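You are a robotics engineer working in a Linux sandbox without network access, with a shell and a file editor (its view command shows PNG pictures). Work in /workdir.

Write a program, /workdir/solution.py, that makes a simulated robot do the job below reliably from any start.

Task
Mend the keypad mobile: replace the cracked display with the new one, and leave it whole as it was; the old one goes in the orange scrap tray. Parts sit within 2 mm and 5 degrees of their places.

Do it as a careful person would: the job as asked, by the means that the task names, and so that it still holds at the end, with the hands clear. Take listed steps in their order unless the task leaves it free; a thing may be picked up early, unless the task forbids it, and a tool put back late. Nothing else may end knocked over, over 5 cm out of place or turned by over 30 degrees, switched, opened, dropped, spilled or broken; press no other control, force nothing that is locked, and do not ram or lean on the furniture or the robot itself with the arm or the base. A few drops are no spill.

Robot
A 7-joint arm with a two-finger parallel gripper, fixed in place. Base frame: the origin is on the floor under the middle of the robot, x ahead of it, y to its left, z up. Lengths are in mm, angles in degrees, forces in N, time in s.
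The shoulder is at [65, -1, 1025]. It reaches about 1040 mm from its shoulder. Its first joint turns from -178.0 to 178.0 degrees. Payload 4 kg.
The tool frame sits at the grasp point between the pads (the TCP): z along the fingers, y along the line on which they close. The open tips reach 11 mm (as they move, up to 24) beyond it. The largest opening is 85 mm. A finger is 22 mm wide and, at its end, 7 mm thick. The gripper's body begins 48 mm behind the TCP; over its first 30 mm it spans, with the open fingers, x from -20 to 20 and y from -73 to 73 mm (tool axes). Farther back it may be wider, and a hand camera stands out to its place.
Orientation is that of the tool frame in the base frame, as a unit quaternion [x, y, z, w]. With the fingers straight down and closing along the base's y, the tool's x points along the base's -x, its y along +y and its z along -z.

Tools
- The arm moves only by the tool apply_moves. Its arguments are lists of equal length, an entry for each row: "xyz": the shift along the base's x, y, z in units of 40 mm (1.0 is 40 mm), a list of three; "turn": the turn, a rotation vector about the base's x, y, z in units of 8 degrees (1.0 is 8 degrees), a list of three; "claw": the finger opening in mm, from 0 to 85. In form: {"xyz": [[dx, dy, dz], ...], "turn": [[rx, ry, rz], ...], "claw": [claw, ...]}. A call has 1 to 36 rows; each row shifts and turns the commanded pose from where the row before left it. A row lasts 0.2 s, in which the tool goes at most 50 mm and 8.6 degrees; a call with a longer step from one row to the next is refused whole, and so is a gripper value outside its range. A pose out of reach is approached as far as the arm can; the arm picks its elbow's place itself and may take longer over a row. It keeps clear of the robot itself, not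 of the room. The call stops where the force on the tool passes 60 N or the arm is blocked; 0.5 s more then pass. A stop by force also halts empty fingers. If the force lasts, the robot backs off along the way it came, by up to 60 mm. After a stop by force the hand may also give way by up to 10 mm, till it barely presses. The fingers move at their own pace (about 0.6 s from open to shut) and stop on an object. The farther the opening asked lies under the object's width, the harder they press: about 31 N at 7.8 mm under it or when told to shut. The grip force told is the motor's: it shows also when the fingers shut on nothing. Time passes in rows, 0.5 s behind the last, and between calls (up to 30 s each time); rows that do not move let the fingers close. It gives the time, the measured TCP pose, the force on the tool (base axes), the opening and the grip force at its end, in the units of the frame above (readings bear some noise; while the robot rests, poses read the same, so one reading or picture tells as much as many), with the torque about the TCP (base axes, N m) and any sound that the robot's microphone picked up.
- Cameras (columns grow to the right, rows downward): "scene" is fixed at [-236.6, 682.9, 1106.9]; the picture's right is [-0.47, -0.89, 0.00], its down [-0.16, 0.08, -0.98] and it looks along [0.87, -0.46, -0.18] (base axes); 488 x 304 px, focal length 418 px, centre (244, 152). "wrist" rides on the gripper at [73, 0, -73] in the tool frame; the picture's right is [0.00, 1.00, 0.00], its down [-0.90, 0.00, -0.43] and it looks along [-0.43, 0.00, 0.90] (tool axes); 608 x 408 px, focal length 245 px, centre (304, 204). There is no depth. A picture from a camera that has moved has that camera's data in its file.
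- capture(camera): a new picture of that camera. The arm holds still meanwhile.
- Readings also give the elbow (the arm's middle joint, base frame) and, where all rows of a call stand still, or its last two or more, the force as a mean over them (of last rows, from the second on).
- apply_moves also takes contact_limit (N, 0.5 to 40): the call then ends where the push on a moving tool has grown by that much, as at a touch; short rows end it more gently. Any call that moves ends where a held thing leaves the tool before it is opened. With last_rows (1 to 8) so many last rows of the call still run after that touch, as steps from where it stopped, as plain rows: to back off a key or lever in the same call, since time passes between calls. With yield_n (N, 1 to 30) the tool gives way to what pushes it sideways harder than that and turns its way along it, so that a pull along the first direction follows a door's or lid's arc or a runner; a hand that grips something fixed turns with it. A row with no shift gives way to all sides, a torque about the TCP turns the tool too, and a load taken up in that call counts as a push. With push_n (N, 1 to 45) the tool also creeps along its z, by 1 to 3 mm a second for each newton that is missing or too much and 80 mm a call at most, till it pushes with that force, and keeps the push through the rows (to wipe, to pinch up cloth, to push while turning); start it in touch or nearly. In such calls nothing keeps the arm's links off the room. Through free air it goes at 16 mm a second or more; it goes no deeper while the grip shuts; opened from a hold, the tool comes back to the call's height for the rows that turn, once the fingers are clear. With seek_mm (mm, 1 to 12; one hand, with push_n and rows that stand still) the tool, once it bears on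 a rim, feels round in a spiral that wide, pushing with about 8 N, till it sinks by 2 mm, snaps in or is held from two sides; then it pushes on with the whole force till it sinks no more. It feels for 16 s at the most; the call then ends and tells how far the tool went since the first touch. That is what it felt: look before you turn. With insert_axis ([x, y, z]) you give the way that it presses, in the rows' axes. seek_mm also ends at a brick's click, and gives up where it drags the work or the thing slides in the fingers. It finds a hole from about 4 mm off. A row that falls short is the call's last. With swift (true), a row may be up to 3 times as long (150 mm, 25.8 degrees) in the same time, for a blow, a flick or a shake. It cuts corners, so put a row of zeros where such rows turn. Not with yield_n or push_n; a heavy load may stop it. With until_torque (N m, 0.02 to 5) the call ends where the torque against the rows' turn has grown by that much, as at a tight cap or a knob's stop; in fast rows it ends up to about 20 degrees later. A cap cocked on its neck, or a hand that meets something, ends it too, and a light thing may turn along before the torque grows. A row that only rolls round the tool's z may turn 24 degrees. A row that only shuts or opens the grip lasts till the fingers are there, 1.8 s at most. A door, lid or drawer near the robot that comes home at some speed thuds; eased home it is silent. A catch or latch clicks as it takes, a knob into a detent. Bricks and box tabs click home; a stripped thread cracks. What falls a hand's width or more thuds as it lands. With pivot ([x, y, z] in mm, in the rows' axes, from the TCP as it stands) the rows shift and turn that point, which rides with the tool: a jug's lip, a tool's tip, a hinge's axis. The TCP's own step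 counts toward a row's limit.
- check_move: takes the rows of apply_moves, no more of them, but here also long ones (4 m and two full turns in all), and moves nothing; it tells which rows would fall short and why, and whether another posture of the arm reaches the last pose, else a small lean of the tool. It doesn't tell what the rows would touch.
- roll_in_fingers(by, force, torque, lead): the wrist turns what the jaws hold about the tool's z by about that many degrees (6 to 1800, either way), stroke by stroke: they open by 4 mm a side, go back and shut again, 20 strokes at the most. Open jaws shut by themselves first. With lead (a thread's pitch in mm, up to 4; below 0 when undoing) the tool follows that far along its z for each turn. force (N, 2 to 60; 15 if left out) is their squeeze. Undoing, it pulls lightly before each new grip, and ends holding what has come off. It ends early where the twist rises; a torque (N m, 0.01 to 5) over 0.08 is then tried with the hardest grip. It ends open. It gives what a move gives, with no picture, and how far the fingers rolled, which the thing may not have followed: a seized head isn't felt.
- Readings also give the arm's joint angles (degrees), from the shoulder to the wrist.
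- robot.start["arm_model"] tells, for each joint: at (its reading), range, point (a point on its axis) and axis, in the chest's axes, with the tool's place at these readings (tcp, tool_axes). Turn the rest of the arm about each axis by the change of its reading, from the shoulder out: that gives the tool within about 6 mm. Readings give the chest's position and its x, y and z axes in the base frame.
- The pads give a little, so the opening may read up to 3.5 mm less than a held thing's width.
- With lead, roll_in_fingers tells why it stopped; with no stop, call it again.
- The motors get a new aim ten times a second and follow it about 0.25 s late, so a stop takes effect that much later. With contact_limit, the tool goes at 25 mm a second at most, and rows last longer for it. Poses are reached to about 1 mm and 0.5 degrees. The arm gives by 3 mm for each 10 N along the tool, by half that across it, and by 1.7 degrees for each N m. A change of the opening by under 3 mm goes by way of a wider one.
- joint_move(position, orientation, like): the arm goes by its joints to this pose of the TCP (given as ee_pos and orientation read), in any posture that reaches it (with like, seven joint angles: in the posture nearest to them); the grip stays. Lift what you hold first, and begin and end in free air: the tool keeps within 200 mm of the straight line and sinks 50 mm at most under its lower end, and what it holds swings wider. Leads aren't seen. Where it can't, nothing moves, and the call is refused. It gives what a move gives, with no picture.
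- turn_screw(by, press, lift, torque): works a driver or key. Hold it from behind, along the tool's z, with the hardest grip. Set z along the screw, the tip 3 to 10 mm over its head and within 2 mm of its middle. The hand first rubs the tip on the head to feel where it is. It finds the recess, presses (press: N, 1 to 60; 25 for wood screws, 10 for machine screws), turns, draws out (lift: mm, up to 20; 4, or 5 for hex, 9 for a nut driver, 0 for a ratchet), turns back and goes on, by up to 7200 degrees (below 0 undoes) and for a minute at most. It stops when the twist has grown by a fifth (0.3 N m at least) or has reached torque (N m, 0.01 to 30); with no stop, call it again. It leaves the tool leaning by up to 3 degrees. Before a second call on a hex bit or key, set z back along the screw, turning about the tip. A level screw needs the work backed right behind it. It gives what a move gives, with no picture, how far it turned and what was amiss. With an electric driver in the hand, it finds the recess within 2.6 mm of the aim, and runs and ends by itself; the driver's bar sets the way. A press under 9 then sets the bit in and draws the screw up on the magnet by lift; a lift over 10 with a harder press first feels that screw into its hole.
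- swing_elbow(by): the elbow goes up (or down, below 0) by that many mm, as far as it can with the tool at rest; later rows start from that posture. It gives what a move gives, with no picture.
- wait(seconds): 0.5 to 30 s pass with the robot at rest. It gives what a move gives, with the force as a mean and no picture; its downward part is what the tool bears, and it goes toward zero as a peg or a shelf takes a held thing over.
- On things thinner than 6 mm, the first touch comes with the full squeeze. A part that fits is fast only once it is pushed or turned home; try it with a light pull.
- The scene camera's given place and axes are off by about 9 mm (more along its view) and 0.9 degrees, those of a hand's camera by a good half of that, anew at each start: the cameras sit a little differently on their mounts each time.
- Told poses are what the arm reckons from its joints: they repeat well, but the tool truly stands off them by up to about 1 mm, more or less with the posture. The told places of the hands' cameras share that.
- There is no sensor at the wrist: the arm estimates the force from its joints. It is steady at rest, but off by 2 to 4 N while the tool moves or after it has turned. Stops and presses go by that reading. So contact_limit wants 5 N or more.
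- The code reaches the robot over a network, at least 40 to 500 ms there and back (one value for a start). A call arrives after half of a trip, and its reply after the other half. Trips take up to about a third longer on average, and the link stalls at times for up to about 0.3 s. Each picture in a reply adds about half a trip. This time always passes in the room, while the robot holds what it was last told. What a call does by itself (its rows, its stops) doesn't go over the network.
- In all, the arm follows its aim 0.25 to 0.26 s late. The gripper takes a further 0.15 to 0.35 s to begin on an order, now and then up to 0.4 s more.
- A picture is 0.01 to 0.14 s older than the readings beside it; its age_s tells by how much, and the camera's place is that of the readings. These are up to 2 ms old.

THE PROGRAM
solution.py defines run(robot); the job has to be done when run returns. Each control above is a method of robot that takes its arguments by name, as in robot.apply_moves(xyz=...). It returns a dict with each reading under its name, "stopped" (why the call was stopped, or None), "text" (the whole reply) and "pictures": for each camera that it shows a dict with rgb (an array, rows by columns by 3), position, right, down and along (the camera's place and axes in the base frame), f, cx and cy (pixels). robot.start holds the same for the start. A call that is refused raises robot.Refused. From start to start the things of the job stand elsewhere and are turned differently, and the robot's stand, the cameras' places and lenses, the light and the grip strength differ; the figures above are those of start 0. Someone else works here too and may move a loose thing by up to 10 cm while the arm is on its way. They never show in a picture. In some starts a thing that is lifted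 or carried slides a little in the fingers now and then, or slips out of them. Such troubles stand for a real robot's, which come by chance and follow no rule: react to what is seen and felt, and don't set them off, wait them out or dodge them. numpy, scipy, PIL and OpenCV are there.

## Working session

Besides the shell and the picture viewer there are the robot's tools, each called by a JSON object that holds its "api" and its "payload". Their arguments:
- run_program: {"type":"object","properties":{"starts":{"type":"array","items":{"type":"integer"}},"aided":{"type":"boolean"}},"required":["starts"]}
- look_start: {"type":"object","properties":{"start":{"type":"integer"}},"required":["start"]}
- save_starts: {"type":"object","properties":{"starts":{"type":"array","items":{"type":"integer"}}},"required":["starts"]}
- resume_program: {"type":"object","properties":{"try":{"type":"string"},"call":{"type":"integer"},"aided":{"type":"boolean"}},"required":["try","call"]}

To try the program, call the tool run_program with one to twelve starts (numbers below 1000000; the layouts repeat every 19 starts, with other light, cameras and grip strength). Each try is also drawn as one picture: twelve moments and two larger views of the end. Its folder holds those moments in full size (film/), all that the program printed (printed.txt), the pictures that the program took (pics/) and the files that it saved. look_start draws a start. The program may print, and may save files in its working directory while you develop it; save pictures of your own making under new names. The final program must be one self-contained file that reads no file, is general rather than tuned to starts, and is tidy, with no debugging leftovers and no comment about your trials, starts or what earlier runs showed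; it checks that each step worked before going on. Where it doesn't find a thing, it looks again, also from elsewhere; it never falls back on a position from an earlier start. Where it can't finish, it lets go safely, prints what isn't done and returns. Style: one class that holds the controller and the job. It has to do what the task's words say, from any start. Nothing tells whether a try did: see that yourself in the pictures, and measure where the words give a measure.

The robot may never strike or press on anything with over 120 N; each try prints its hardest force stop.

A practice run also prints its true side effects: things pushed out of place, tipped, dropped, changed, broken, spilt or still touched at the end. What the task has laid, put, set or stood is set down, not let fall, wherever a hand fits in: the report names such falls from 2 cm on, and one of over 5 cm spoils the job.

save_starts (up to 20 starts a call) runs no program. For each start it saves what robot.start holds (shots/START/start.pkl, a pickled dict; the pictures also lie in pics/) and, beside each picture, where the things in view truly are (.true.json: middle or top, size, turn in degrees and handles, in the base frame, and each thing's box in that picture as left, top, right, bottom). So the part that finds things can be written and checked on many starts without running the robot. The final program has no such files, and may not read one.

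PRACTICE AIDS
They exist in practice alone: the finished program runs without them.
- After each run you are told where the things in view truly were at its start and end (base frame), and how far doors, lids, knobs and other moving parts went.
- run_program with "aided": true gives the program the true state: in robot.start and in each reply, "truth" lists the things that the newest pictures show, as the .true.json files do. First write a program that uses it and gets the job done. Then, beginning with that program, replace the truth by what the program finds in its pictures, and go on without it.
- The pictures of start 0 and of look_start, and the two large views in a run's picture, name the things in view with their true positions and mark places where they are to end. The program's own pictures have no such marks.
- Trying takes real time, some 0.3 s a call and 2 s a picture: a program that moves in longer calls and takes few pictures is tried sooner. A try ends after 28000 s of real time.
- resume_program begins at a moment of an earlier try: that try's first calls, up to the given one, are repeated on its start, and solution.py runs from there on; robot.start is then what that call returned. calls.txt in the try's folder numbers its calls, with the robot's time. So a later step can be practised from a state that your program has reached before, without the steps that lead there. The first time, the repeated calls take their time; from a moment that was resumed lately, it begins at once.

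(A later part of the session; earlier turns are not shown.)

```bash
cd /workdir && sed -n 420,920p dev/main.py
```

```text
    def put_aside(self, name):
        self.set_down(name, self.spots[name])

    def put_in_tray(self, name):
        self.locate("tray")
        self.set_down(name, raised(self.places["tray"], TRAY_FLOOR - SIZES["tray"][2]))

    def lay_in_seat(self, name):
        """Lay the display between the ribs on the board."""
        if self.carry_to_seat(name):
            self.descend(raised(self.seat(name), 2.2) @ inv(self.in_hand), tolerance=0.25)
            self.release()

    def snap_on(self, name):
        """Press the frame or the cover onto its seat, a little further aside each time it sticks."""
        if not self.carry_to_seat(name):
            return
        for x, y in ((0, 0), (0, -0.6), (0.7, 0), (-0.7, 0), (0, 0.6), (0, 0)):
            self.descend(self.seat(name) @ pose((x, y, 3.3)) @ inv(self.in_hand), tolerance=0.25)
            self.move(raised(self.aim, -5.5), step=1)
            if self.held and not self.snapped:
                self.wiggle(1.5)
            if self.snapped or not self.held:
                break
        self.release()

    def make_fast(self, name):
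        """Press a part that lies on its seat home; tells whether it then sits flush and latched."""
        if not self.is_seated(name, slack=2.5):
            return False
        # The tips come down on the side bars, clear of the glass and the keys.
        along, opening = (10, 33) if name == "cover" else (0, 29)
        tips = self.seat(name) @ pose((along, 0, tip_length(opening))) @ FINGERS_DOWN
        self.travel(tips, claw=opening)
        self.descend(raised(tips, 4), tolerance=0.6)
        self.move(raised(self.aim, -10), step=1)
        if not self.snapped:
            self.wiggle(2.0)
        self.locate(name)
        return self.snapped and self.is_seated(name, slack=0.6)

    def is_aside(self, name):
        return self.underside(name) < 1.5 and distance(self.places[name], self.spots.get(name, self.bench)) < 25

    def is_in_tray(self, name):
        return 2 < self.underside(name) < 7 and distance(self.places[name], self.places["tray"]) < 40

    def is_seated(self, name, slack=0.0):
        offset = inv(self.seat(name)) @ self.places[name]
        return (abs(offset[:2, 3]).max() < 0.85 + slack / 2 and abs(offset[2, 3]) < 0.85 + slack
                and norm(turn_of(offset)) < 2 + slack)

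    def underside(self, name):
        """How high over the bench a part lies."""
        return self.places[name][2, 3] - SIZES[name][2] - self.bench[2, 3]

    # ------------------------------------------------------- parts that lie badly

    def lay_out(self, name, yaw=0):
        """Lay a part on the bare bench, as near to a yaw as the wrist allows; tells whether it was picked."""
        self.spots[name] = self.free_spot(name, SPARE_SPOT)
        angle = self.grip_angle(name)
        heading = np.clip((yaw + angle + 225) % 360 - 225, -150, 35)
        if not self.pick(name):
            return False
        self.set_down(name, self.spots[name] @ pose(turn=(0, 0, heading - angle)))
        return True

    def turn_over(self, name):
        """Take a part with the hand leaning one way, and stand it past upright by leaning the other."""
        place = self.places[name]
        heading = yaw_of(inv(self.bench) @ place @ pose(turn=(0, 0, self.grip_angle(name))))
        if not self.is_aside(name) or abs(heading + 28) > 6:
            self.lay_out(name, -28 - 180 * (self.grip_angle(name) == 180))
            return
        self.places[name] = place @ pose(turn=(0, 0, self.grip_angle(name)))
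        half, ground = SIZES[name][0] / 2, self.spots[name] @ pose(turn=(0, 0, 25))
        if self.pick(name, lean=62, along=half - 14):
            standing = ground @ pose((half, 0, 3), (0, -107, 0)) @ pose((half, 0, 0))
            target = standing @ inv(self.in_hand)
            self.move(raised(target, 20), step=10)
            self.descend(target, tolerance=2)
            self.release()
            self.places[name] = raised(ground, SIZES[name][2])

    def drag(self, name):
        """Draw a part that cannot be gripped down its slope, or else towards the robot."""
        place = self.places[name]
        way = place[:2, 2] if tilt_of(place) > 5 else SHOULDER[:2] - place[:2, 3]
        start = place @ pose((27 if name == "cover" else 0, 0, 0))
        end = inv(self.bench) @ pose((*(45 * way / norm(way)), 0)) @ start
        end[1, 3] = np.clip(end[1, 3], *LANE)
        self.misses += 1
        self.travel(pose(start[:3, 3], (0, 0, yaw_of(self.bench))) @ FINGERS_DOWN, claw=0)
        if self.touch(45):
            shift = (self.bench @ end - start)[:3, 3]
            self.move(pose(shift) @ self.aim, step=4, contact_limit=15)
            self.places[name] = pose(0.7 * shift) @ place

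    # ------------------------------------------------------------ finding things

    def locate(self, name):
        """Hover over a thing and measure its pose; search if it is not where it was left."""
        for _ in range(5):
            expected = self.places[name]
            if not self.inspect(name, expected, HOVER, 30):
                self.search(name)
            elif distance(self.places[name], expected) < 10:
                return
        raise RuntimeError(f"the {name} cannot be made out")

    def search(self, name):
        """Look for a thing from several places round where it was last known, then from lower down."""
        along = (inv(self.bench) @ self.places[name])[0, 3]
        for height, across in ((SURVEY, -20), (HOVER + 15, -35)):
            for shift in (0, -80, 80, -160, 160, -240):
                lookout = self.bench @ pose((np.clip(along + shift, -320, 380), across, 0))
                if self.inspect(name, lookout, height, int(height)):
                    return
        raise RuntimeError(f"the {name} is nowhere to be seen")

    def inspect(self, name, near, height, radius):
        """Look at a place from two sides; tells whether the thing lies within a radius of it."""
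        heading = yaw_of(inv(self.bench) @ near)
        over = pose(near[:3, 3], (0, 0, yaw_of(self.bench) + (heading if abs(heading) < 48 else 0)))
        views = []
        for shift in (85 - SIZES[name][0] / 2, 0):
            lookout = over @ pose((shift, 0, 0)) @ FINGERS_DOWN
            self.travel(lookout, *((HOVER, None) if self.held else (height, 70)))
            views.append(self.look())
        found = self.detect_tray(views[1], near) if name == "tray" else self.detect(views, name, near, radius)
        if found:
            self.places[name], self.overturned[name] = found.pose, found.shape != name
        return bool(found)

    def detect(self, views, name, near, radius):
        """A part's fit at its expected pose if that is convincing, else the best that the views show."""
        fits = self.ranked(views, name, [self.fit(views, name, raised(near, by), FREE, 4) for by in (0, -2)])
        best = fits[0] if fits else None
        # The frame's edges are always faint against a display.
        if not best or best.score < 0.8 and (name != "frame" or distance(best.pose, self.seat(name)) > 2):
            fits = [fit for shape in (name, name.split()[-1] + "'s back")
                    for fit in self.candidates(views, shape, near, radius)]
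            fits = self.ranked(views, name, fits)[:3]
            fits = self.ranked(views, name, fits + [self.polish(views, fit) for fit in fits])
            if fits and (not best or fits[0].score > best.score + 0.08):
                best = fits[0]
        # On a surface of known height the pose is known more exactly.
        thickness = SIZES[name][2]
        for height in (thickness, TRAY_FLOOR + thickness, REST + thickness, SEATS[name][1]):
            z = self.bench[2, 3] + height
            if best and abs(best.pose[2, 3] - z) < 1.4 and tilt_of(best.pose) < 2.5:
                return self.fit(views, best.shape, levelled(best.pose, z), LYING, 2)
        return best

    def candidates(self, views, shape, near, radius):
        """Fits of a shape wherever the views suggest it, at any height and slope."""
        guesses = [(view, guess) for view in views for guess in self.trace(view, shape)]
        for height in (3, 8, 16, 22, 28, 34):
            plane = pose((*near[:2, 3], self.bench[2, 3] + height))
            guesses += [(views[0], guess) for guess in self.match(views[0], shape, plane, radius)]
        for view, guess in guesses:
            yield self.fit(views, shape, guess, FREE, 4)
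            yield self.fit(views, shape, self.fit([view], shape, guess, FREE, 6).pose, FREE, 6)

    def ranked(self, views, name, fits):
        """The distinct fits that can be a certain part, the best first."""
        kept = []
        for fit in sorted(fits, key=lambda fit: -fit.score):
            x, y, z = (inv(self.bench) @ fit.pose)[:3, 3]
            lowest = 25 if abs(x) < 52 and abs(y) < 20 else 0
            if (fit.score > 0.52 and lowest < z < 45 and tilt_of(fit.pose) < 65
                    and all(norm((fit.pose - other.pose) @ (20, 0, 0, 1)) > 4 for other in kept)
                    and self.looks_like(views, name, fit)):
                kept.append(fit)
        return kept

    def trace(self, view, shape):
        """The poses at which a shape would cover one of the picture's evenly coloured rings."""
        x, y = outline_of(shape).points[:, :2].max(0) - 0.8
        corners = np.array([(x, y, 0), (-x, y, 0), (-x, -y, 0), (x, -y, 0)])
        shades = np.log(cv2.resize(view.image, None, fx=2, fy=2) + 30)
        slope = norm(np.gradient(cv2.GaussianBlur(shades, (0, 0), 1), axis=(0, 1)), axis=(0, 3))
        guesses = []
        for limit in (0.02, 0.035, 0.06, 0.09):
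            for contour in cv2.findContours(np.uint8(slope < limit), cv2.RETR_LIST, cv2.CHAIN_APPROX_SIMPLE)[0]:
                hull = cv2.convexHull(contour, clockwise=True)
                quad = cv2.approxPolyDP(hull, 0.04 * cv2.arcLength(hull, True), True)
                if len(quad) != 4 or not 3000 < cv2.contourArea(quad) < 80000:
                    continue
                rays = (quad[:, 0] / 2 - view.centre) / view.f
                for first in range(4):
                    _, turns, shifts, errors = cv2.solvePnPGeneric(
                        corners, np.roll(rays, first, 0), np.eye(3), None, flags=cv2.SOLVEPNP_IPPE)
                    guesses += [self.camera(view) @ pose(shift[:, 0], np.degrees(turn[:, 0]))
                                for turn, shift, error in zip(turns, shifts, errors) if error * shift[2] < 1.5]
        return [guess for guess in guesses if guess[2, 2] > 0.4 and -20 < guess[2, 3] - self.bench[2, 3] < 50]

    def polish(self, views, fit):
        """Fit anew from poses nearby, for as long as that helps."""
        nudges = np.r_[np.eye(6), -np.eye(6)] * (1.5, 1.5, 2.5, 7, 7, 3)
        while True:
            best = max((self.fit(views, fit.shape, fit.pose @ pose(nudge[:3], nudge[3:]), FREE, 4)
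                        for nudge in nudges), key=lambda fit: fit.score)
            if best.score < fit.score + 0.02:
                return fit
            fit = best

    def detect_tray(self, view, near):
        """The rim's pose with the most orange inside and bench round it; fingers may hide some."""
        length, width, height = SIZES["tray"]
        best, tray = 0.08, None
        for yaw in range(-120, 60, 4):
            rim = pose((*near[:2, 3], self.bench[2, 3] + height), (0, 0, yaw_of(self.bench) + yaw))
            red, green, blue = self.top_view(view, rim, 190, 190).transpose(2, 0, 1)
            orange = ((red > 1.35 * green) & (green - blue > 0.15 * (red - blue))
                      ) * np.clip((red - blue - 40) / 50, 0, 1)
            bare = np.float32(blue > 1.1 * red + 10)
            score = cv2.blur(orange - bare, (length, width)) * cv2.blur(bare, (length + 40, width + 40))
            _, share, _, (x, y) = cv2.minMaxLoc(cv2.blur(score, (5, 5)))
            if share > best:
                best, tray = share, SimpleNamespace(shape="tray", pose=rim @ pose((x - 190, y - 190, 0)))
        return tray

    def match(self, view, shape, plane, radius):
        """The poses in a plane at which the picture's edges best follow a shape's outline."""
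        outline = outline_of(shape, 5.0)
        points, normals = outline.points, outline.normals
        margin = int(norm(points, axis=1).max()) + 2
        image = self.top_view(view, plane, radius + margin, radius + margin)
        dy, dx = np.gradient(image, axis=(0, 1))
        total = (dx ** 2 + dy ** 2).sum(2) + 40
        layers = [cv2.GaussianBlur(cv2.dilate(
            (((dx * np.cos(a) + dy * np.sin(a)) ** 2).sum(2) / total).astype(np.float32) ** 3,
            np.ones((2, 2))), (3, 3), 0) for a in np.arange(18) * np.pi / 18]
        size = 2 * radius + 1
        guesses = []
        for yaw in range(0, 360, 4):
            turn = pose(turn=(0, 0, yaw))[:2, :3]
            cells = np.rint(points @ turn.T).astype(int) + margin
            bearings = np.degrees(np.arctan2(normals[:, 1], normals[:, 0])) + yaw
            votes = sum(layers[round(bearing / 10) % 18][y:y + size, x:x + size]
                        for (x, y), bearing in zip(cells, bearings))
            for _ in range(3):
                _, best, _, (x, y) = cv2.minMaxLoc(votes)
                guesses.append((best, x - radius, y - radius, yaw))
                cv2.circle(votes, (x, y), 15, 0, -1)
        kept = []
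        for _, x, y, yaw in sorted(guesses, reverse=True):
            if len(kept) < 12 and all(np.hypot(x - a, y - b) > 4 or 12 < abs(yaw - c) < 348 for a, b, c in kept):
                kept.append((x, y, yaw))
        return [plane @ pose((x, y, 0), (0, 0, yaw)) for x, y, yaw in kept]

    def looks_like(self, views, name, fit):
        """Tell the frame and the two displays apart, by the orange flex and by the cracks."""
        if name == "cover":
            return True
        faces = [self.top_view(view, fit.pose @ pose((1.7, 0, 0)), 15, 12) for view in views]
        if fit.shape == "display's back":
            other = self.places["new display" if name == "cracked display" else "cracked display"]
            plain = faces[0].min() > max(70, 0.5 * faces[0].max())
            return plain and fit.score > 0.75 and distance(fit.pose, other) > 15
        if name == "frame":
            overturned = fit.pose[2, 3] < self.bench[2, 3] + 8 and self.groove(views[1], fit.pose) > 0.065
            smooth = np.mean([self.roughness(view, fit.pose) for view in views]) < 0.11
            return smooth and self.flex(views, fit.pose) < 0.25 and overturned == (fit.shape != name)
        lines = [cv2.morphologyEx(face.mean(2), cv2.MORPH_TOPHAT, np.ones((5, 5))) for face in faces]
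        cracked = max(np.percentile(bright[2:-2, 2:-2], 85) for bright in lines) > 15
        return self.flex(views, fit.pose) > 0.06 and cracked == (name == "cracked display")

    def roughness(self, view, place):
        """How much the colour changes from point to point round the frame's bars."""
        along, across = np.linspace(-22, 22, 12), np.linspace(-17.15, 17.15, 10)
        loop = ([(x, -17.15, 0) for x in along] + [(22.15, y, 0) for y in across]
                + [(-x, 17.15, 0) for x in along] + [(x, -y, 0) for y in across for x in (-22.2, -20.5, -18.8)])
        colours = self.sample(view, self.project(view, place, np.array([loop])))[0]
        return abs(np.diff(np.log(abs(colours) + 20), axis=0)).max(1).mean()

    def groove(self, view, place):
        """How dark the line is that the skirt of an overturned frame draws along one of its bars."""
        depths = []
        for yaw, edge in ((0, 23.5), (90, 18.5), (180, 23.5), (270, 18.5)):
            x, y = np.meshgrid(np.arange(edge - 4.5, edge + 1, 0.25), np.arange(-12, 13))
            pixels = self.project(view, place @ pose(turn=(0, 0, yaw)), np.dstack([x, y, 0 * x]))
            profile = self.sample(view, pixels).min(2).mean(0)
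            banks = np.minimum(np.maximum.accumulate(profile), np.maximum.accumulate(profile[::-1])[::-1])
            depths.append((banks - profile).max() / (profile.max() + 1))
        return max(depths)

    def flex(self, views, place):
        """How orange a part is where a display has its flex."""
        strip = np.concatenate([self.top_view(view, place @ pose((-20, 0, 0)), 2, 8) for view in views])
        red, green, blue = strip.transpose(2, 0, 1)
        return np.percentile((np.minimum(red - green, 3 * (green - blue)) / (red + 30)).max(1), 70)

    def free_spot(self, name, wanted):
        """The bare piece of bench beyond the keypad that is nearest to the wanted one."""
        area = self.bench @ pose((-185, -15, 0))
        self.travel(area @ pose((-10, -25, 0)) @ FINGERS_DOWN, 170, claw=85)
        image = cv2.GaussianBlur(self.top_view(self.look(), area, 190, 120), (0, 0), 1.0)
        steps = norm(np.concatenate(np.gradient(image, axis=(0, 1)), axis=2), axis=2)
        taken = (steps > 0.05 * norm(image, axis=2) + 1) | (image[..., 2] <= 0.98 * image[..., 0])
        length, width, _ = SIZES[name]
        crowded = cv2.blur(taken.astype(np.float32), (length + 30, max(length, width + 36)))
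        x, y = np.meshgrid(np.arange(-190, 191) - 185, np.arange(-120, 121) - 15)
        spots = np.dstack([x, y]) @ self.bench[:2, :2].T + self.bench[:2, 3]
        stretch = np.maximum(norm(spots - SHOULDER[:2], axis=2) - 700, 0)
        cost = (20000 * crowded + 20 * stretch + 200 * abs(y - np.clip(y, *LANE))
                + 3 * abs(x - wanted[0]) + 2 * abs(y - wanted[1]))
        return self.bench @ pose((x.flat[cost.argmin()], y.flat[cost.argmin()], 0))

    # --------------------------------------------------------------------- sight

    def look(self):
        """Let the arm come to rest and take a picture."""
        self.send(np.zeros((1, 3)))
        picture = self.robot.capture(camera="wrist")["pictures"]["wrist"]
        told = pose(picture["position"])
        axes = np.array([picture["right"], picture["down"], picture["along"]]).T
        told[:3, :3] = Rotation.from_matrix(axes).as_matrix()
        image = cv2.GaussianBlur(np.asarray(picture["rgb"], np.float32), (0, 0), 0.6)
        return SimpleNamespace(image=image, told=told, f=picture["f"],
                               centre=np.array([picture["cx"], picture["cy"]]) - 0.5)

    def camera(self, view):
        return view.told @ pose(self.camera_error[:3], self.camera_error[3:6])

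    def project(self, view, frame, points):
        """The pixels at which points, given in a frame, appear."""
        relative = inv(self.camera(view)) @ frame
        seen = points @ relative[:3, :3].T + relative[:3, 3]
        focal = view.f * (1 + self.camera_error[6])
        return seen[..., :2] / np.maximum(seen[..., 2:], 1) * focal + view.centre

    @staticmethod
    def sample(view, pixels):
        return cv2.remap(view.image, pixels.astype(np.float32), None, cv2.INTER_CUBIC)

    def top_view(self, view, plane, half_x, half_y):
        """The picture laid onto a plane, at one pixel per mm."""
        x, y = np.meshgrid(np.arange(-half_x, half_x + 1), np.arange(-half_y, half_y + 1))
        return self.sample(view, self.project(view, plane, np.dstack([x, y, 0 * x])))

    def find_edges(self, view, place, outline, reach):
        """The sharpest colour step within reach (in pixels) across each outline point."""
        points, normals, colours = outline.points, outline.normals, outline.colours
        pixels = self.project(view, place, points)
        along = self.project(view, place, points + np.cross((0, 0, 1), normals)) - pixels
        along /= norm(along, axis=1, keepdims=True) + 1e-9
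        outward = along[:, ::-1] * (-1, 1)
        offsets = np.arange(-reach - 0.5, reach + 0.51, 0.25)
        line = pixels[:, None] + offsets[:, None] * outward[:, None]
        profile = sum(self.sample(view, line + side * along[:, None]) for side in (-1, 0, 1)) / 3
        drop = profile[:, :-4] - profile[:, 4:]
        step = np.where(colours.any(1)[:, None], (drop * colours[:, None]).sum(2), norm(drop, axis=2))
        before, here, after = step[:, :-2], step[:, 1:-1], step[:, 2:]
        offsets = offsets[3:-3]
        peaks = here * ((here >= before) & (here > after) & (here > 5))
        best = np.arange(len(points)), (peaks / (1 + (2 * offsets / reach) ** 2)).argmax(1)
        bend = np.minimum(before - 2 * here + after, -1e-6)
        offset = offsets[best[1]] + 0.25 * np.clip(((before - after) / (2 * bend))[best], -1, 1)
        # An edge does not count if it is out of the picture or the wall under it shows as well.
        sight = (inv(place) @ self.camera(view))[:3, 3] - points
        plain = outline.walls * (sight * normals).sum(1) < 0.6 * abs(sight[:, 2])
        plain &= (abs(pixels - view.centre) < view.centre - reach - 2).all(1)
        found = plain & (peaks[best] > 0)
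        return SimpleNamespace(view=view, sought=plain.sum(), points=points[found], rings=outline.rings[found],
                               pixels=(pixels + offset[:, None] * outward)[found], outward=outward[found])

    def edge_errors(self, edges, place):
        """By how many pixels the outline, at a pose, lies outside the edges that were found."""
        return np.concatenate([((self.project(seen.view, place, seen.points) - seen.pixels)
                                * seen.outward).sum(1) for seen in edges])

    def fit(self, views, shape, guess, spread, reach):
        """Draw a shape's outline onto the pictures' edges; the score is the share that fits."""
        outline = outline_of(shape)

        def misfit(values):
            return self.edge_errors(edges, guess @ pose(values[:3], values[3:]))

        values = np.zeros(6)
        for span in (reach, (reach + 2) / 2, 2, 1.5):
            place = guess @ pose(values[:3], values[3:])
            edges = [self.find_edges(view, place, outline, span) for view in views]
            values = robust_solve(misfit, values, spread, span / 3)
        errors, rings = misfit(values), np.concatenate([seen.rings for seen in edges])
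        for ring in set(rings):     # Blur and glare make a whole rectangle swell or shrink.
            errors[rings == ring] -= np.clip(np.median(errors[rings == ring]), -0.8, 0.8)
        sought = max(sum(seen.sought for seen in edges), 0.8 * len(views) * len(outline.points))
        score = np.exp(-(errors / 0.8) ** 2).sum() / sought
        return SimpleNamespace(shape=shape, pose=guess @ pose(values[:3], values[3:]), score=score)

    # -------------------------------------------------------------------- motion

    @property
    def tool(self):
        """The measured pose of the TCP."""
        matrix = pose(self.reply["ee_pos"])
        matrix[:3, :3] = Rotation.from_quat(self.reply["orientation"]).as_matrix()
        return matrix

    def send(self, shifts, turn=(0, 0, 0), **options):
        """Run rows of shifts (mm), each with the same turn; tells whether all of them ran."""
        self.reply = self.robot.apply_moves(
            xyz=(np.array(shifts) / 40).tolist(), turn=[(np.array(turn) / 8).tolist()] * len(shifts),
            claw=[float(self.claw)] * len(shifts), **options)
        for sound in re.findall(r"\b(?:snap|pop)\b", self.reply["text"]):
            self.snapped = sound == "snap"
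        if self.held and self.reply["width"] < self.span - 1.5:
            self.let_go()
        if self.reply["stopped"] or "out of reach" in self.reply["text"]:
            self.aim = self.tool
            return False
        return True

    def move(self, target, claw=None, step=40.0, **options):
        """Go straight to a pose; tells whether nothing stopped the arm."""
        self.claw = self.claw if claw is None else claw
        shift, turn = target[:3, 3] - self.aim[:3, 3], turn_of(target @ inv(self.aim))
        rows = int(max(norm(shift) / step, norm(turn) / 8)) + 1
        for done in range(0, rows, 36):
            if not self.send([shift / rows] * min(36, rows - done), turn / rows, **options):
                return False
        self.aim = target
        return True

    def change_posture(self, target, like):
        try:
            self.reply = self.robot.joint_move(
                position=target[:3, 3].tolist(), like=[float(angle) for angle in like],
                orientation=Rotation.from_matrix(target[:3, :3]).as_quat().tolist())
            self.aim = target
        except self.robot.Refused:
            self.move(target)

    def grip(self, opening):
        self.claw = min(85.0, opening)
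        self.send(np.zeros((2, 3)))

    @staticmethod
    def within_reach(target):
        """The pose, leaning towards the robot as much as the stretched arm needs."""
        outward = (target[:3, 3] - SHOULDER) * (1, 1, 0)
        axis = np.cross(outward, (0, 0, 1)) / norm(outward)
        leaning = target.copy()
        for lean in range(40):
            leaning[:3, :3] = pose(turn=lean * axis)[:3, :3] @ target[:3, :3]
            if norm(leaning[:3, 3] - WRIST_TO_TCP * leaning[:3, 2] - SHOULDER) < WRIST_REACH:
                break
        return leaning

    def rise(self, height):
        lift = self.bench[2, 3] + height - self.aim[2, 3]
        if lift > 1:
            self.move(self.within_reach(raised(self.aim, lift)), step=10 if self.held else 30)

    def travel(self, target, height=HOVER, claw=None):
        """Go to a height over a pose, never crossing lower than the hover height."""
        target = self.within_reach(raised(target, self.bench[2, 3] + height - target[2, 3]))
        self.rise(HOVER)
        if norm(turn_of(target @ inv(self.aim))) > 120:     # The short way round may be barred.
            self.move(pose(self.aim[:3, 3], (0, 0, yaw_of(self.bench) - 50)) @ FINGERS_DOWN)
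        self.move(target, claw, step=20 if self.held else 40)

    def descend(self, target, tolerance):
        """Go down to a pose in stages, taking out the error that the joints' friction leaves."""
        target = self.within_reach(target)
        if not self.move(raised(target, 4), step=5, contact_limit=10):
            return
        for stage, above in enumerate([2] + 14 * [0]):
            error = raised(target, above)[:3, 3] - self.tool[:3, 3]
            twist = turn_of(target @ inv(self.tool))[2]
            arrived = norm(error[:2]) < tolerance + 0.02 * stage and abs(error[2]) < max(tolerance, 0.7)
            blocked = self.tool[2, 3] - self.aim[2, 3] > 3.5
            if blocked or arrived and not above:
                return
            corrected = pose(turn=(0, 0, 0.7 * twist)) @ self.aim
            corrected[:3, 3] = self.aim[:3, 3] + np.clip(error * (0.8, 0.8, 1), -3, 3)
            corrected[2, 3] = max(corrected[2, 3], target[2, 3] - 2)
            self.move(corrected)

    def touch(self, depth):
        """Sink until the hand bears on something; tells whether it does."""
        floor = self.aim[2, 3] - depth
        while self.aim[2, 3] > floor + 0.5:
            self.move(raised(self.aim, floor - self.aim[2, 3]), step=2, contact_limit=6)
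            height = self.tool[2, 3]
            self.move(raised(self.aim, -1.5))
            if height - self.tool[2, 3] < 0.5:
                return True
        return False

    def wiggle(self, radius):
        """Circle once round the commanded place."""
        ring = [(radius * np.cos(a), radius * np.sin(a), 0) for a in np.arange(9) * np.pi / 4]
        self.send(np.diff([(0, 0, 0), *ring, (0, 0, 0)], axis=0))


def run(robot):
    PhoneRepair(robot).run()
```

```bash
cd /workdir && cat dev/log.py dev/x2.py dev/x1.py dev/ed.py dev/off.py dev/f.sh; cat dev/sum.py; ls runs | tail -20
```

```text
# ---- development logging
import pickle, sys, inspect
np.set_printoptions(precision=1, suppress=True, linewidth=220, floatmode='fixed')
LOG = open('log.txt', 'w', buffering=1)
TN = {'red front cover': 'cover', 'steel screen frame': 'frame', 'cracked display': 'cracked', 'new display': 'new', 'orange scrap tray': 'tray', 'display rest': 'rest', 'black keypad': 'keypad', 'keypad phone': 'phone', 'keypad phone leaflet': 'leaflet'}
def six(T): return np.r_[T[:3, 3], turn_of(T)]
class Logged(PhoneRepair):
    calls = 0; known = {}
    def log(self, *a): print(self.calls, self.reply['clock'], *a, file=LOG)
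    def rel(self, T): return None if T is None else six(T if self.bench is None else inv(self.bench) @ T)
    def send(self, shifts, *a, **k):
        ok = super().send(shifts, *a, **k); self.calls += 1; o = self.reply
        who = '/'.join(f.function for f in inspect.stack(0)[1:6][::-1] if f.function not in ('move', '<lambda>', 'w', 'run', 'transfer', 'send'))
        extra = [l[:110] for l in o['text'].split('\n') if l.startswith(('heard', 'out of', 'stopped'))]
        F = np.array(o['wrist_force']) if self.bench is None else self.bench[:3, :3].T @ o['wrist_force']
        if not who.endswith('look') or extra: self.log('   .', who, self.rel(self.tool @ FINGERS_DOWN), 'F', F, 'w', o['width'], o['finger_force'], *extra)
        return ok
    scores = []
    def fit(self, *a):
        r = super().fit(*a); self.scores = self.scores + [r.score]
        if a[3] is FREE and r.score >= max(self.scores): self.free = self.rel(r.pose)
        return r
    def change_posture(self, *a):
        super().change_posture(*a); self.calls += 1; self.log('posture', self.reply['joint angles'])
    def look(self):
        real = self.robot; me = self
        class Tap:
            apply_moves = staticmethod(real.apply_moves)
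            def capture(s, camera):
                o = real.capture(camera=camera); me.calls += 1
                p = dict(o['pictures']['wrist'], ee_pos=me.reply['ee_pos'], orientation=me.reply['orientation'], width=me.reply['width'], truth=o.get('truth'))
                p['state'] = {k: v for k, v in vars(me).items() if k not in ('robot', 'reply')}
                pickle.dump(p, open(f'p_{me.calls:03d}_{inspect.stack(0)[3].function}.pkl', 'wb'))
                for t in o.get('truth') or []:
                    if t['name'] in TN:
                        key = (t['centre'], t['yaw'], t['tilt'])
                        if me.bench is not None and me.places and me.known.get(t['name']) != key:
                            me.known[t['name']] = key
                            me.log('      TRUE', TN[t['name']], me.rel(pose(t['centre']))[:3], 'yaw', t['yaw'] + 45, 'tilt', t['tilt'], t['foot_top_z'])
                return o
        self.robot = Tap()
        try: return super().look()
        finally: self.robot = real
def wrap(name):
    f = getattr(PhoneRepair, name, None)
    if f is None: return
    def w(self, *a, **k):
        r = f(self, *a, **k)
        show = (self.rel(r.pose), r.shape, round(float(getattr(r,'score',0)),2)) if isinstance(r, SimpleNamespace) else self.rel(r) if isinstance(r, np.ndarray) and r.shape == (4, 4) else r
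        more = ['in hand', six(inv(FINGERS_DOWN) @ self.in_hand)] if name == 'check_hold' else ['err', np.round(self.camera_error * [1,1,1,1,1,1,100], 2), six(self.bench)] if name == 'adjust' else []
        if name in ('detect', 'check_hold'): more += ['score', np.round(sorted(self.scores)[::-1][:1], 2).tolist(), len(self.scores)]
        if name == 'detect': more += ['free', self.free]
        self.scores = []
        self.log(name.upper(), *[x for x in a if isinstance(x, str)], '->', show, *more)
        return r
    setattr(Logged, name, w)
for n in 'adjust free_spot detect detect_tray pick check_hold make_fast is_aside is_in_tray drag lay_out turn_over'.split(): wrap(n)
Job = Logged
def run(robot):
    Job(robot).run()

import random
class Job(Logged):
    dropped = set(); P = 1.0; rng = None; count = 0
    def transfer(self, *a):
        self.count += 1
        return super().transfer(*a)
    def send(self, shifts, turn=(0, 0, 0), **options):
        self.rng = self.rng or random.Random(int(self.robot.start['pictures']['wrist']['rgb'].sum()))
        far = norm(np.sum(shifts, 0)[:2])
        if self.held and far > 90 and self.count not in self.dropped:
            self.dropped = self.dropped | {self.count}
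            if self.rng.random() < self.P:
                n = len(shifts); f = self.rng.uniform(0.08, 0.85)
                self.log('DROP', self.held, round(f * far), 'of', round(far))
                s = np.array(shifts[0]); k = f * n; t = np.array(turn, float)
                w = [k / int(k + 1)] * int(k + 1) + [0] * 5
                c = [self.claw] * (len(w) - 6) + [self.span + 3] * 3 + [self.claw] * 3
                self.reply = self.robot.apply_moves(xyz=[(x * s / 40).tolist() for x in w], turn=[(x * t / 8).tolist() for x in w], claw=[float(x) for x in c]); self.calls += 1
                super().send([s] * min(3, int(n - k) + 1), t * 0)
                self.aim = self.tool
                return False
        return super().send(shifts, turn, **options)

class Job(Logged):
    def run(self):
        self.find_phone(); self.calibrate(); self.find_supplies()
        for name in ('new display', 'cover'):
            self.locate(name)
            self.turn_over(name)
            self.locate(name)
            self.turn_over(name)
            self.log(self.reply['joint angles'])
            self.inspect(name, self.spots[name], HOVER, 30)
            self.inspect(name, self.spots[name], SURVEY, 30)
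        self.withdraw()
import re
P='/workdir/dev/main.py'
def rep(a,b):
    s=open(P).read(); assert s.count(a)==1,(s.count(a),a); open(P,'w').write(s.replace(a,b))
def method(name,body):
    s=open(P).read()
    m=re.search(r'(?:    @\w+\n)?    def %s\(.*?(?=\n    def |\n    @|\n    # ---|\n\ndef )'%name,s,re.S); assert m,name
    open(P,'w').write(s[:m.start()]+(body.strip('\n')+'\n' if body.strip() else '')+s[m.end()+(0 if body.strip() else 1):])
import sys,pickle,glob,time
sys.path.insert(0,'/workdir/dev')
from main import *
from vis import centre
np.set_printoptions(precision=2, suppress=True, linewidth=200)
def six(T): return np.r_[T[:3,3],turn_of(T)]
class Fake:
    start={'ee_pos':[0,0,0],'orientation':[0,1,0,0]}
    def capture(s,camera): return {'pictures':{'wrist':s.pic}}
def mk():
    j=PhoneRepair(Fake()); j.send=lambda *a,**k:True
    return j
def view(j,f):
    p=pickle.load(open(f,'rb')) if isinstance(f,str) else f
    j.robot.pic=p; j.reply=p
    if 'state' in p:
        for k,v in p['state'].items(): setattr(j,k,v)
    return j.look()
#!/bin/bash
X=${X:-"(travel|rise|look)(/send)? \[.*[0-9]$|descend(/send)? .*[0-9]$|IS_|FREE_SPOT|LAY_OUT|TURN_OVER"}
W=190 /workdir/dev/seg.sh /workdir/runs/$1 $2 $3 "$X" | sed -E 's/\/send//; s/\(array//; s/ score.*//; s/the force on the tool.*/force/; s/approached as far as the arm can//; s/(^[0-9]+ ).*\/([a-z_]+\/[a-z_]+ \[)/\1\2/'; echo
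import sys,re
for r in sys.argv[1:]:
    o=[]
    for l in open(r+'/log.txt'):
        n=l.split()[0]
        if m:=re.search(r'PICK (\w+).* -> (\w)',l): o.append(f"{n}:{m[1][:3]}{'+' if m[2]=='T' else '-MISS'}")
        elif m:=re.search(r'DROP (\w+).* (\d+) of',l): o.append(f'\n   {n}:DROP-{m[1][:3]}@{m[2]}')
        elif 'left the' in l: o.append(n+':SLIP@'+l.split()[3].split('/',1)[-1])
        elif 'out of reach' in l: o.append(n+':REACH')
        elif m:=re.search(r'(DETECT\S*) ?(\w*).* -> None',l): o.append(n+':LOST')
        elif m:=re.search(r'(DRAG|TURN_OVER|LAY_OUT)',l): o.append(n+':'+m[1])
        elif re.search(r'\. make_fast \[',l): o.append(n+':PRESS')
        if m:=re.search(r'heard: ([a-z, ]*)',l): o.append(m[1].strip()+('~' if 'wiggle' in l else ''))
    print(r.split('/')[-1],' '.join(o))
016_start13
016_start14
016_start19
016_start21
016_start22
016_start23
016_start24
016_start8
017_start0
017_start1
017_start3
017_start5
017_start6
017_start7
018_start0
018_start1
018_start3
018_start5
018_start6
018_start7
```

```bash
cd /workdir && cp dev/main.py dev/main_v6.py && cat dev/main.py dev/log.py > solution.py && python dev/sum.py runs/018*
```

```text
018_start0 pop 64:cov+ 
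   64:DROP-cov@142 87:cov+ pop 120:fra+ 
   120:DROP-fra@19 142:fra+ 171:cra+ 
   171:DROP-cra@116 203:cra+ 239:new+ 
   241:DROP-new@84 269:new+ 314:fra+ 
   316:DROP-fra@61 340:SLIP@carry/travel 340:fra-MISS 355:fra+ snap pop 378:PRESS snap 400:cov+ 
   402:DROP-cov@71 431:cov+ snap 458:PRESS
018_start1 pop 73:cov+ 
   73:DROP-cov@42 99:cov+ pop 135:fra+ 
   135:DROP-fra@37 161:fra+ 190:cra+ 
   190:DROP-cra@154 203:LOST 209:LOST 215:LOST 221:LOST 236:cra-MISS 246:cra-MISS 257:DRAG 277:cra+ 284:LAY_OUT 301:cra+ 342:new+ 
   344:DROP-new@113 367:new+ 399:fra+ 
   401:DROP-fra@59 409:LOST 431:fra+ snap~ pop 470:PRESS snap pop 488:fra+ snap pop 516:PRESS snap pop 535:fra+ 542:LAY_OUT 564:fra+ 
   566:DROP-fra@52 591:fra+ snap~ pop 617:PRESS snap pop 634:fra+ snap pop 657:PRESS snap pop 677:fra+ 684:LAY_OUT 706:fra+ 
   708:DROP-fra@129 716:LOST 728:LOST 734:LOST 740:LOST 746:LOST 758:LOST 770:LOST 776:LOST 800:fra+ 807:LAY_OUT 823:fra+ 860:SLIP@release 876:fra+ snap~ 901:PRESS 923:cov+ 
   925:DROP-cov@99 948:cov+ snap~ 981:PRESS
018_start3 pop 65:cov+ 
   65:DROP-cov@189 90:cov+ pop 128:fra+ 
   128:DROP-fra@61 152:fra+ 182:cra+ 
   182:DROP-cra@96 210:cra+ 245:new+ 
   247:DROP-new@96 271:new+ 305:fra+ 
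   307:DROP-fra@87 315:LOST 321:LOST 327:LOST 333:LOST 339:LOST 346:REACH 351:LOST 357:LOST 363:LOST 369:LOST 375:LOST 381:LOST 393:LOST 399:LOST 405:LOST 417:LOST 429:LOST 435:LOST 441:LOST 447:LOST
018_start5 pop 65:cov+ 
   65:DROP-cov@153 88:cov+ pop 125:fra+ 
   125:DROP-fra@49 147:fra+ 176:cra+ 
   176:DROP-cra@62 204:cra+ 239:new+ 
   241:DROP-new@101 264:new+ 309:fra+ 
   311:DROP-fra@107 pop 334:fra+ 385:fra+ 439:SLIP@pick/grip 440:fra-MISS 440:LAY_OUT 466:fra+ 473:LAY_OUT 480:LOST 486:LOST 492:LOST 498:LOST 504:LOST 510:LOST 516:LOST 522:LOST 528:LOST 534:LOST 540:LOST 546:LOST 552:LOST
018_start6 pop 68:cov+ 
   68:DROP-cov@189 91:cov+ pop 125:fra+ 
   125:DROP-fra@73 148:fra+ 178:cra+ 
   178:DROP-cra@101 209:cra+ 216:LAY_OUT 232:cra+ 267:new+ 
   269:DROP-new@85 293:new+ 331:fra+ 
   333:DROP-fra@56 356:fra+ snap pop 392:PRESS snap 415:cov+ 
   417:DROP-cov@103 447:cov+ snap 475:PRESS
018_start7 pop 64:cov+ 
   64:DROP-cov@122 87:cov+ pop 121:fra+ 
   121:DROP-fra@62 144:fra+ 178:cra+ 
   178:DROP-cra@103 211:cra+ 218:LAY_OUT 234:cra+ 270:new+ 
   272:DROP-new@91 296:new+ 336:fra+ 
   338:DROP-fra@72 346:LOST 352:LOST 378:fra+ snap 411:PRESS 434:cov+ 
   436:DROP-cov@204 snap 462:PRESS
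```

{"api": "run_program", "payload": {"starts": [25,26,27,28,29,30,31,32]}}

```text
start 25: the program ran to its end; ended at 313 s after 289 calls; force stops 0; side effects: none; picture: runs/019_start25/film.png
truly, at the start (base frame, mm): new display middle [510.0, 180.0, 815.0], turned -41.0 degrees; keypad phone middle [435.0, 322.0, 821.0], turned -45.0 degrees; black keypad middle [416.0, 341.0, 827.0], turned -45.0 degrees; red front cover middle [435.0, 322.0, 827.0], turned -45.0 degrees; cracked display middle [453.0, 303.0, 826.0], turned -45.0 degrees; scrap top [643.0, 106.0, 804.0], turned -45.0 degrees; keypad phone leaflet middle [555.0, 417.0, 933.0], turned -45.0 degrees
truly, at the end (base frame, mm): new display middle [453.0, 303.0, 826.0], turned -45.0 degrees; keypad phone middle [435.0, 322.0, 821.0], turned -45.0 degrees; black keypad middle [416.0, 341.0, 827.0], turned -45.0 degrees; red front cover middle [435.0, 322.0, 827.0], turned -45.0 degrees; cracked display middle [643.0, 109.0, 806.0], turned -45.0 degrees; scrap top [644.0, 107.0, 804.0], turned -45.0 degrees; keypad phone leaflet middle [555.0, 417.0, 933.0], turned -45.0 degrees; display rest middle [510.0, 180.0, 806.0], turned -41.0 degrees; orange scrap tray middle [644.0, 107.0, 811.0], turned -45.0 degrees; screen warmer middle [714.0, 559.0, 839.0], turned 135.0 degrees; warmer plug middle [792.0, 269.0, 844.0], turned 135.0 degrees; warmer cord middle [824.0, 370.0, 817.0]
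The display is replaced and the phone is closed.

start 26: the program ran to its end; ended at 485 s after 302 calls; force stops 0; side effects: none; picture: runs/019_start26/film.png
truly, at the start (base frame, mm): new display middle [557.0, 363.0, 815.0], turned -38.0 degrees; keypad phone middle [470.0, 499.0, 821.0], turned -45.0 degrees; black keypad middle [451.0, 518.0, 827.0], turned -45.0 degrees; red front cover middle [470.0, 499.0, 827.0], turned -45.0 degrees; cracked display middle [489.0, 480.0, 826.0], turned -45.0 degrees; scrap top [679.0, 283.0, 804.0], turned -45.0 degrees
truly, at the end (base frame, mm): new display middle [489.0, 480.0, 826.0], turned -45.0 degrees; keypad phone middle [470.0, 499.0, 821.0], turned -45.0 degrees; black keypad middle [451.0, 518.0, 827.0], turned -45.0 degrees; red front cover middle [470.0, 499.0, 827.0], turned -45.0 degrees; cracked display middle [675.0, 283.0, 806.0], turned -45.0 degrees; scrap top [677.0, 282.0, 804.0], turned -45.0 degrees; keypad phone leaflet middle [582.0, 611.0, 933.0], turned -45.0 degrees; display rest middle [557.0, 363.0, 806.0], turned -38.0 degrees; orange scrap tray middle [677.0, 282.0, 811.0], turned -45.0 degrees; screen warmer middle [750.0, 735.0, 839.0], turned 135.0 degrees
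truly, parts that move: glass cleaner trigger turns from 0 (shut) to 20 (open) degrees: -0 at the start, -0 to -0 on the way, -0 at the end
The display is replaced and the phone is closed.

start 27: the program ran to its end; ended at 443 s after 311 calls; force stops 0; side effects: none; picture: runs/019_start27/film.png
truly, at the start (base frame, mm): new display middle [485.0, 356.0, 815.0], turned -57.0 degrees; keypad phone middle [400.0, 499.0, 821.0], turned -45.0 degrees; black keypad middle [380.0, 518.0, 827.0], turned -45.0 degrees; red front cover middle [400.0, 499.0, 827.0], turned -45.0 degrees; cracked display middle [418.0, 480.0, 826.0], turned -45.0 degrees; scrap top [608.0, 283.0, 804.0], turned -45.0 degrees
truly, at the end (base frame, mm): new display middle [418.0, 480.0, 826.0], turned -45.0 degrees; keypad phone middle [400.0, 499.0, 821.0], turned -45.0 degrees; black keypad middle [380.0, 518.0, 827.0], turned -45.0 degrees; red front cover middle [400.0, 499.0, 827.0], turned -45.0 degrees; cracked display middle [607.0, 285.0, 806.0], turned -45.0 degrees; scrap top [608.0, 283.0, 804.0], turned -45.0 degrees; keypad phone leaflet middle [507.0, 604.0, 933.0], turned -47.0 degrees; display rest middle [485.0, 356.0, 806.0], turned -57.0 degrees; orange scrap tray middle [608.0, 283.0, 811.0], turned -45.0 degrees; warmer plug middle [757.0, 445.0, 844.0], turned 135.0 degrees; screen warmer middle [679.0, 735.0, 839.0], turned 135.0 degrees; warmer cord middle [789.0, 547.0, 817.0]
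The display is replaced and the phone is closed.

start 28: the program ran to its end; ended at 659 s after 416 calls; force stops 0; side effects: none; picture: runs/019_start28/film.png
truly, at the start (base frame, mm): new display middle [449.0, 253.0, 815.0], turned -34.0 degrees; keypad phone middle [364.0, 392.0, 821.0], turned -45.0 degrees; black keypad middle [345.0, 412.0, 827.0], turned -45.0 degrees; red front cover middle [364.0, 392.0, 827.0], turned -45.0 degrees; cracked display middle [383.0, 374.0, 826.0], turned -45.0 degrees; scrap top [573.0, 177.0, 804.0], turned -45.0 degrees; display rest middle [449.0, 253.0, 806.0], turned -34.0 degrees; keypad phone leaflet middle [476.0, 505.0, 933.0], turned -45.0 degrees
truly, at the end (base frame, mm): new display middle [382.0, 374.0, 826.0], turned -45.0 degrees; keypad phone middle [364.0, 392.0, 821.0], turned -45.0 degrees; black keypad middle [345.0, 412.0, 827.0], turned -45.0 degrees; steel screen frame middle [316.0, 387.0, 814.0], turned -51.0 degrees; red front cover middle [185.0, 552.0, 803.0], turned -45.0 degrees; cracked display middle [572.0, 178.0, 806.0], turned -45.0 degrees; scrap top [572.0, 177.0, 804.0], turned -45.0 degrees; display rest middle [449.0, 253.0, 806.0], turned -34.0 degrees; keypad phone leaflet middle [483.0, 511.0, 933.0], turned -43.0 degrees; orange scrap tray middle [572.0, 177.0, 811.0], turned -45.0 degrees; warmer plug middle [721.0, 339.0, 844.0], turned 135.0 degrees; screen warmer middle [643.0, 629.0, 839.0], turned 135.0 degrees; warmer cord middle [753.0, 441.0, 817.0]
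truly, parts that move: glass cleaner trigger turns from 0 (shut) to 20 (open) degrees: -0 at the start, -0 to -0 on the way, -0 at the end
Stopped: the frame cannot be made out. Not done: snap the frame on, snap the cover on.

start 29: the program ran to its end; ended at 362 s after 291 calls; force stops 0; side effects: none; picture: runs/019_start29/film.png
truly, at the start (base frame, mm): new display middle [533.0, 409.0, 815.0], turned -24.0 degrees; keypad phone middle [435.0, 534.0, 821.0], turned -45.0 degrees; black keypad middle [416.0, 553.0, 827.0], turned -45.0 degrees; red front cover middle [435.0, 534.0, 827.0], turned -45.0 degrees; cracked display middle [453.0, 515.0, 826.0], turned -45.0 degrees; scrap top [643.0, 318.0, 804.0], turned -45.0 degrees
truly, at the end (base frame, mm): new display middle [453.0, 516.0, 826.0], turned -45.0 degrees; keypad phone middle [435.0, 534.0, 821.0], turned -45.0 degrees; black keypad middle [416.0, 553.0, 827.0], turned -45.0 degrees; red front cover middle [435.0, 534.0, 827.0], turned -45.0 degrees; cracked display middle [643.0, 321.0, 806.0], turned -45.0 degrees; scrap top [643.0, 318.0, 804.0], turned -45.0 degrees; keypad phone leaflet middle [547.0, 646.0, 933.0], turned -45.0 degrees; display rest middle [533.0, 409.0, 806.0], turned -24.0 degrees; orange scrap tray middle [643.0, 318.0, 811.0], turned -45.0 degrees; screen warmer middle [714.0, 771.0, 839.0], turned 135.0 degrees
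truly, parts that move: glass cleaner trigger turns from 0 (shut) to 20 (open) degrees: -0 at the start, -0 to -0 on the way, -0 at the end
The display is replaced and the phone is closed.

start 30: the program ran to its end; ended at 325 s after 285 calls; force stops 0; side effects: none; picture: runs/019_start30/film.png
truly, at the start (base frame, mm): new display middle [493.0, 364.0, 815.0], turned -57.0 degrees; keypad phone middle [400.0, 499.0, 821.0], turned -45.0 degrees; black keypad middle [380.0, 518.0, 827.0], turned -45.0 degrees; red front cover middle [400.0, 499.0, 827.0], turned -45.0 degrees; cracked display middle [418.0, 480.0, 826.0], turned -45.0 degrees; scrap top [608.0, 283.0, 804.0], turned -45.0 degrees; display rest middle [493.0, 364.0, 806.0], turned -57.0 degrees; orange scrap tray middle [608.0, 283.0, 811.0], turned -45.0 degrees
truly, at the end (base frame, mm): new display middle [418.0, 480.0, 826.0], turned -45.0 degrees; keypad phone middle [400.0, 499.0, 821.0], turned -45.0 degrees; black keypad middle [380.0, 518.0, 827.0], turned -45.0 degrees; red front cover middle [400.0, 499.0, 827.0], turned -45.0 degrees; cracked display middle [606.0, 284.0, 806.0], turned -45.0 degrees; scrap top [608.0, 282.0, 804.0], turned -45.0 degrees; keypad phone leaflet middle [517.0, 598.0, 933.0], turned -44.0 degrees; display rest middle [493.0, 364.0, 806.0], turned -57.0 degrees; orange scrap tray middle [608.0, 282.0, 811.0], turned -45.0 degrees; screen warmer middle [679.0, 735.0, 839.0], turned 135.0 degrees; warmer plug middle [757.0, 445.0, 844.0], turned 135.0 degrees; warmer cord middle [789.0, 547.0, 817.0]
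The display is replaced and the phone is closed.

start 31: the program ran to its end; ended at 288 s after 282 calls; force stops 0; side effects: none; picture: runs/019_start31/film.png
truly, at the start (base frame, mm): new display middle [506.0, 226.0, 815.0], turned -73.0 degrees; keypad phone middle [400.0, 357.0, 821.0], turned -45.0 degrees; black keypad middle [380.0, 376.0, 827.0], turned -45.0 degrees; red front cover middle [400.0, 357.0, 827.0], turned -45.0 degrees; cracked display middle [418.0, 339.0, 826.0], turned -45.0 degrees; scrap top [608.0, 141.0, 804.0], turned -45.0 degrees; keypad phone leaflet middle [506.0, 469.0, 933.0], turned -46.0 degrees; display rest middle [506.0, 226.0, 806.0], turned -73.0 degrees; orange scrap tray middle [608.0, 141.0, 811.0], turned -45.0 degrees
truly, at the end (base frame, mm): new display middle [418.0, 339.0, 826.0], turned -45.0 degrees; keypad phone middle [400.0, 357.0, 821.0], turned -45.0 degrees; black keypad middle [380.0, 376.0, 827.0], turned -45.0 degrees; red front cover middle [400.0, 357.0, 827.0], turned -45.0 degrees; cracked display middle [607.0, 142.0, 806.0], turned -45.0 degrees; scrap top [607.0, 141.0, 804.0], turned -45.0 degrees; keypad phone leaflet middle [506.0, 469.0, 933.0], turned -46.0 degrees; display rest middle [506.0, 226.0, 806.0], turned -73.0 degrees; orange scrap tray middle [607.0, 141.0, 811.0], turned -45.0 degrees; screen warmer middle [679.0, 594.0, 839.0], turned 135.0 degrees; warmer plug middle [757.0, 304.0, 844.0], turned 135.0 degrees; warmer cord middle [789.0, 405.0, 817.0]
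The display is replaced and the phone is closed.

start 32: the program ran to its end; ended at 466 s after 393 calls; force stops 0; side effects: none; picture: runs/019_start32/film.png
truly, at the start (base frame, mm): new display middle [547.0, 343.0, 815.0], turned -68.0 degrees; keypad phone middle [435.0, 463.0, 821.0], turned -45.0 degrees; black keypad middle [416.0, 482.0, 827.0], turned -45.0 degrees; red front cover middle [435.0, 463.0, 827.0], turned -45.0 degrees; cracked display middle [453.0, 445.0, 826.0], turned -45.0 degrees; scrap top [643.0, 247.0, 804.0], turned -45.0 degrees; display rest middle [547.0, 343.0, 806.0], turned -68.0 degrees; orange scrap tray middle [643.0, 247.0, 811.0], turned -45.0 degrees; keypad phone leaflet middle [547.0, 575.0, 933.0], turned -45.0 degrees; warmer plug middle [792.0, 410.0, 844.0], turned 135.0 degrees; glass cleaner trigger middle [907.0, 334.0, 1025.0], turned to -0.0 degrees (shut 0.0, open 20.0)
truly, at the end (base frame, mm): new display middle [453.0, 445.0, 826.0], turned -45.0 degrees; keypad phone middle [435.0, 463.0, 821.0], turned -45.0 degrees; black keypad middle [416.0, 482.0, 827.0], turned -45.0 degrees; red front cover middle [435.0, 463.0, 827.0], turned -45.0 degrees; cracked display middle [641.0, 249.0, 806.0], turned -45.0 degrees; scrap top [643.0, 247.0, 804.0], turned -45.0 degrees; keypad phone leaflet middle [547.0, 575.0, 933.0], turned -45.0 degrees; display rest middle [547.0, 343.0, 806.0], turned -68.0 degrees; orange scrap tray middle [643.0, 247.0, 811.0], turned -45.0 degrees; screen warmer middle [714.0, 700.0, 839.0], turned 135.0 degrees; warmer plug middle [792.0, 410.0, 844.0], turned 135.0 degrees; warmer cord middle [824.0, 511.0, 817.0]
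truly, parts that move: glass cleaner trigger turns from 0 (shut) to 20 (open) degrees: -0 at the start, -0 to -0 on the way, -0 at the end
The display is replaced and the phone is closed.
```

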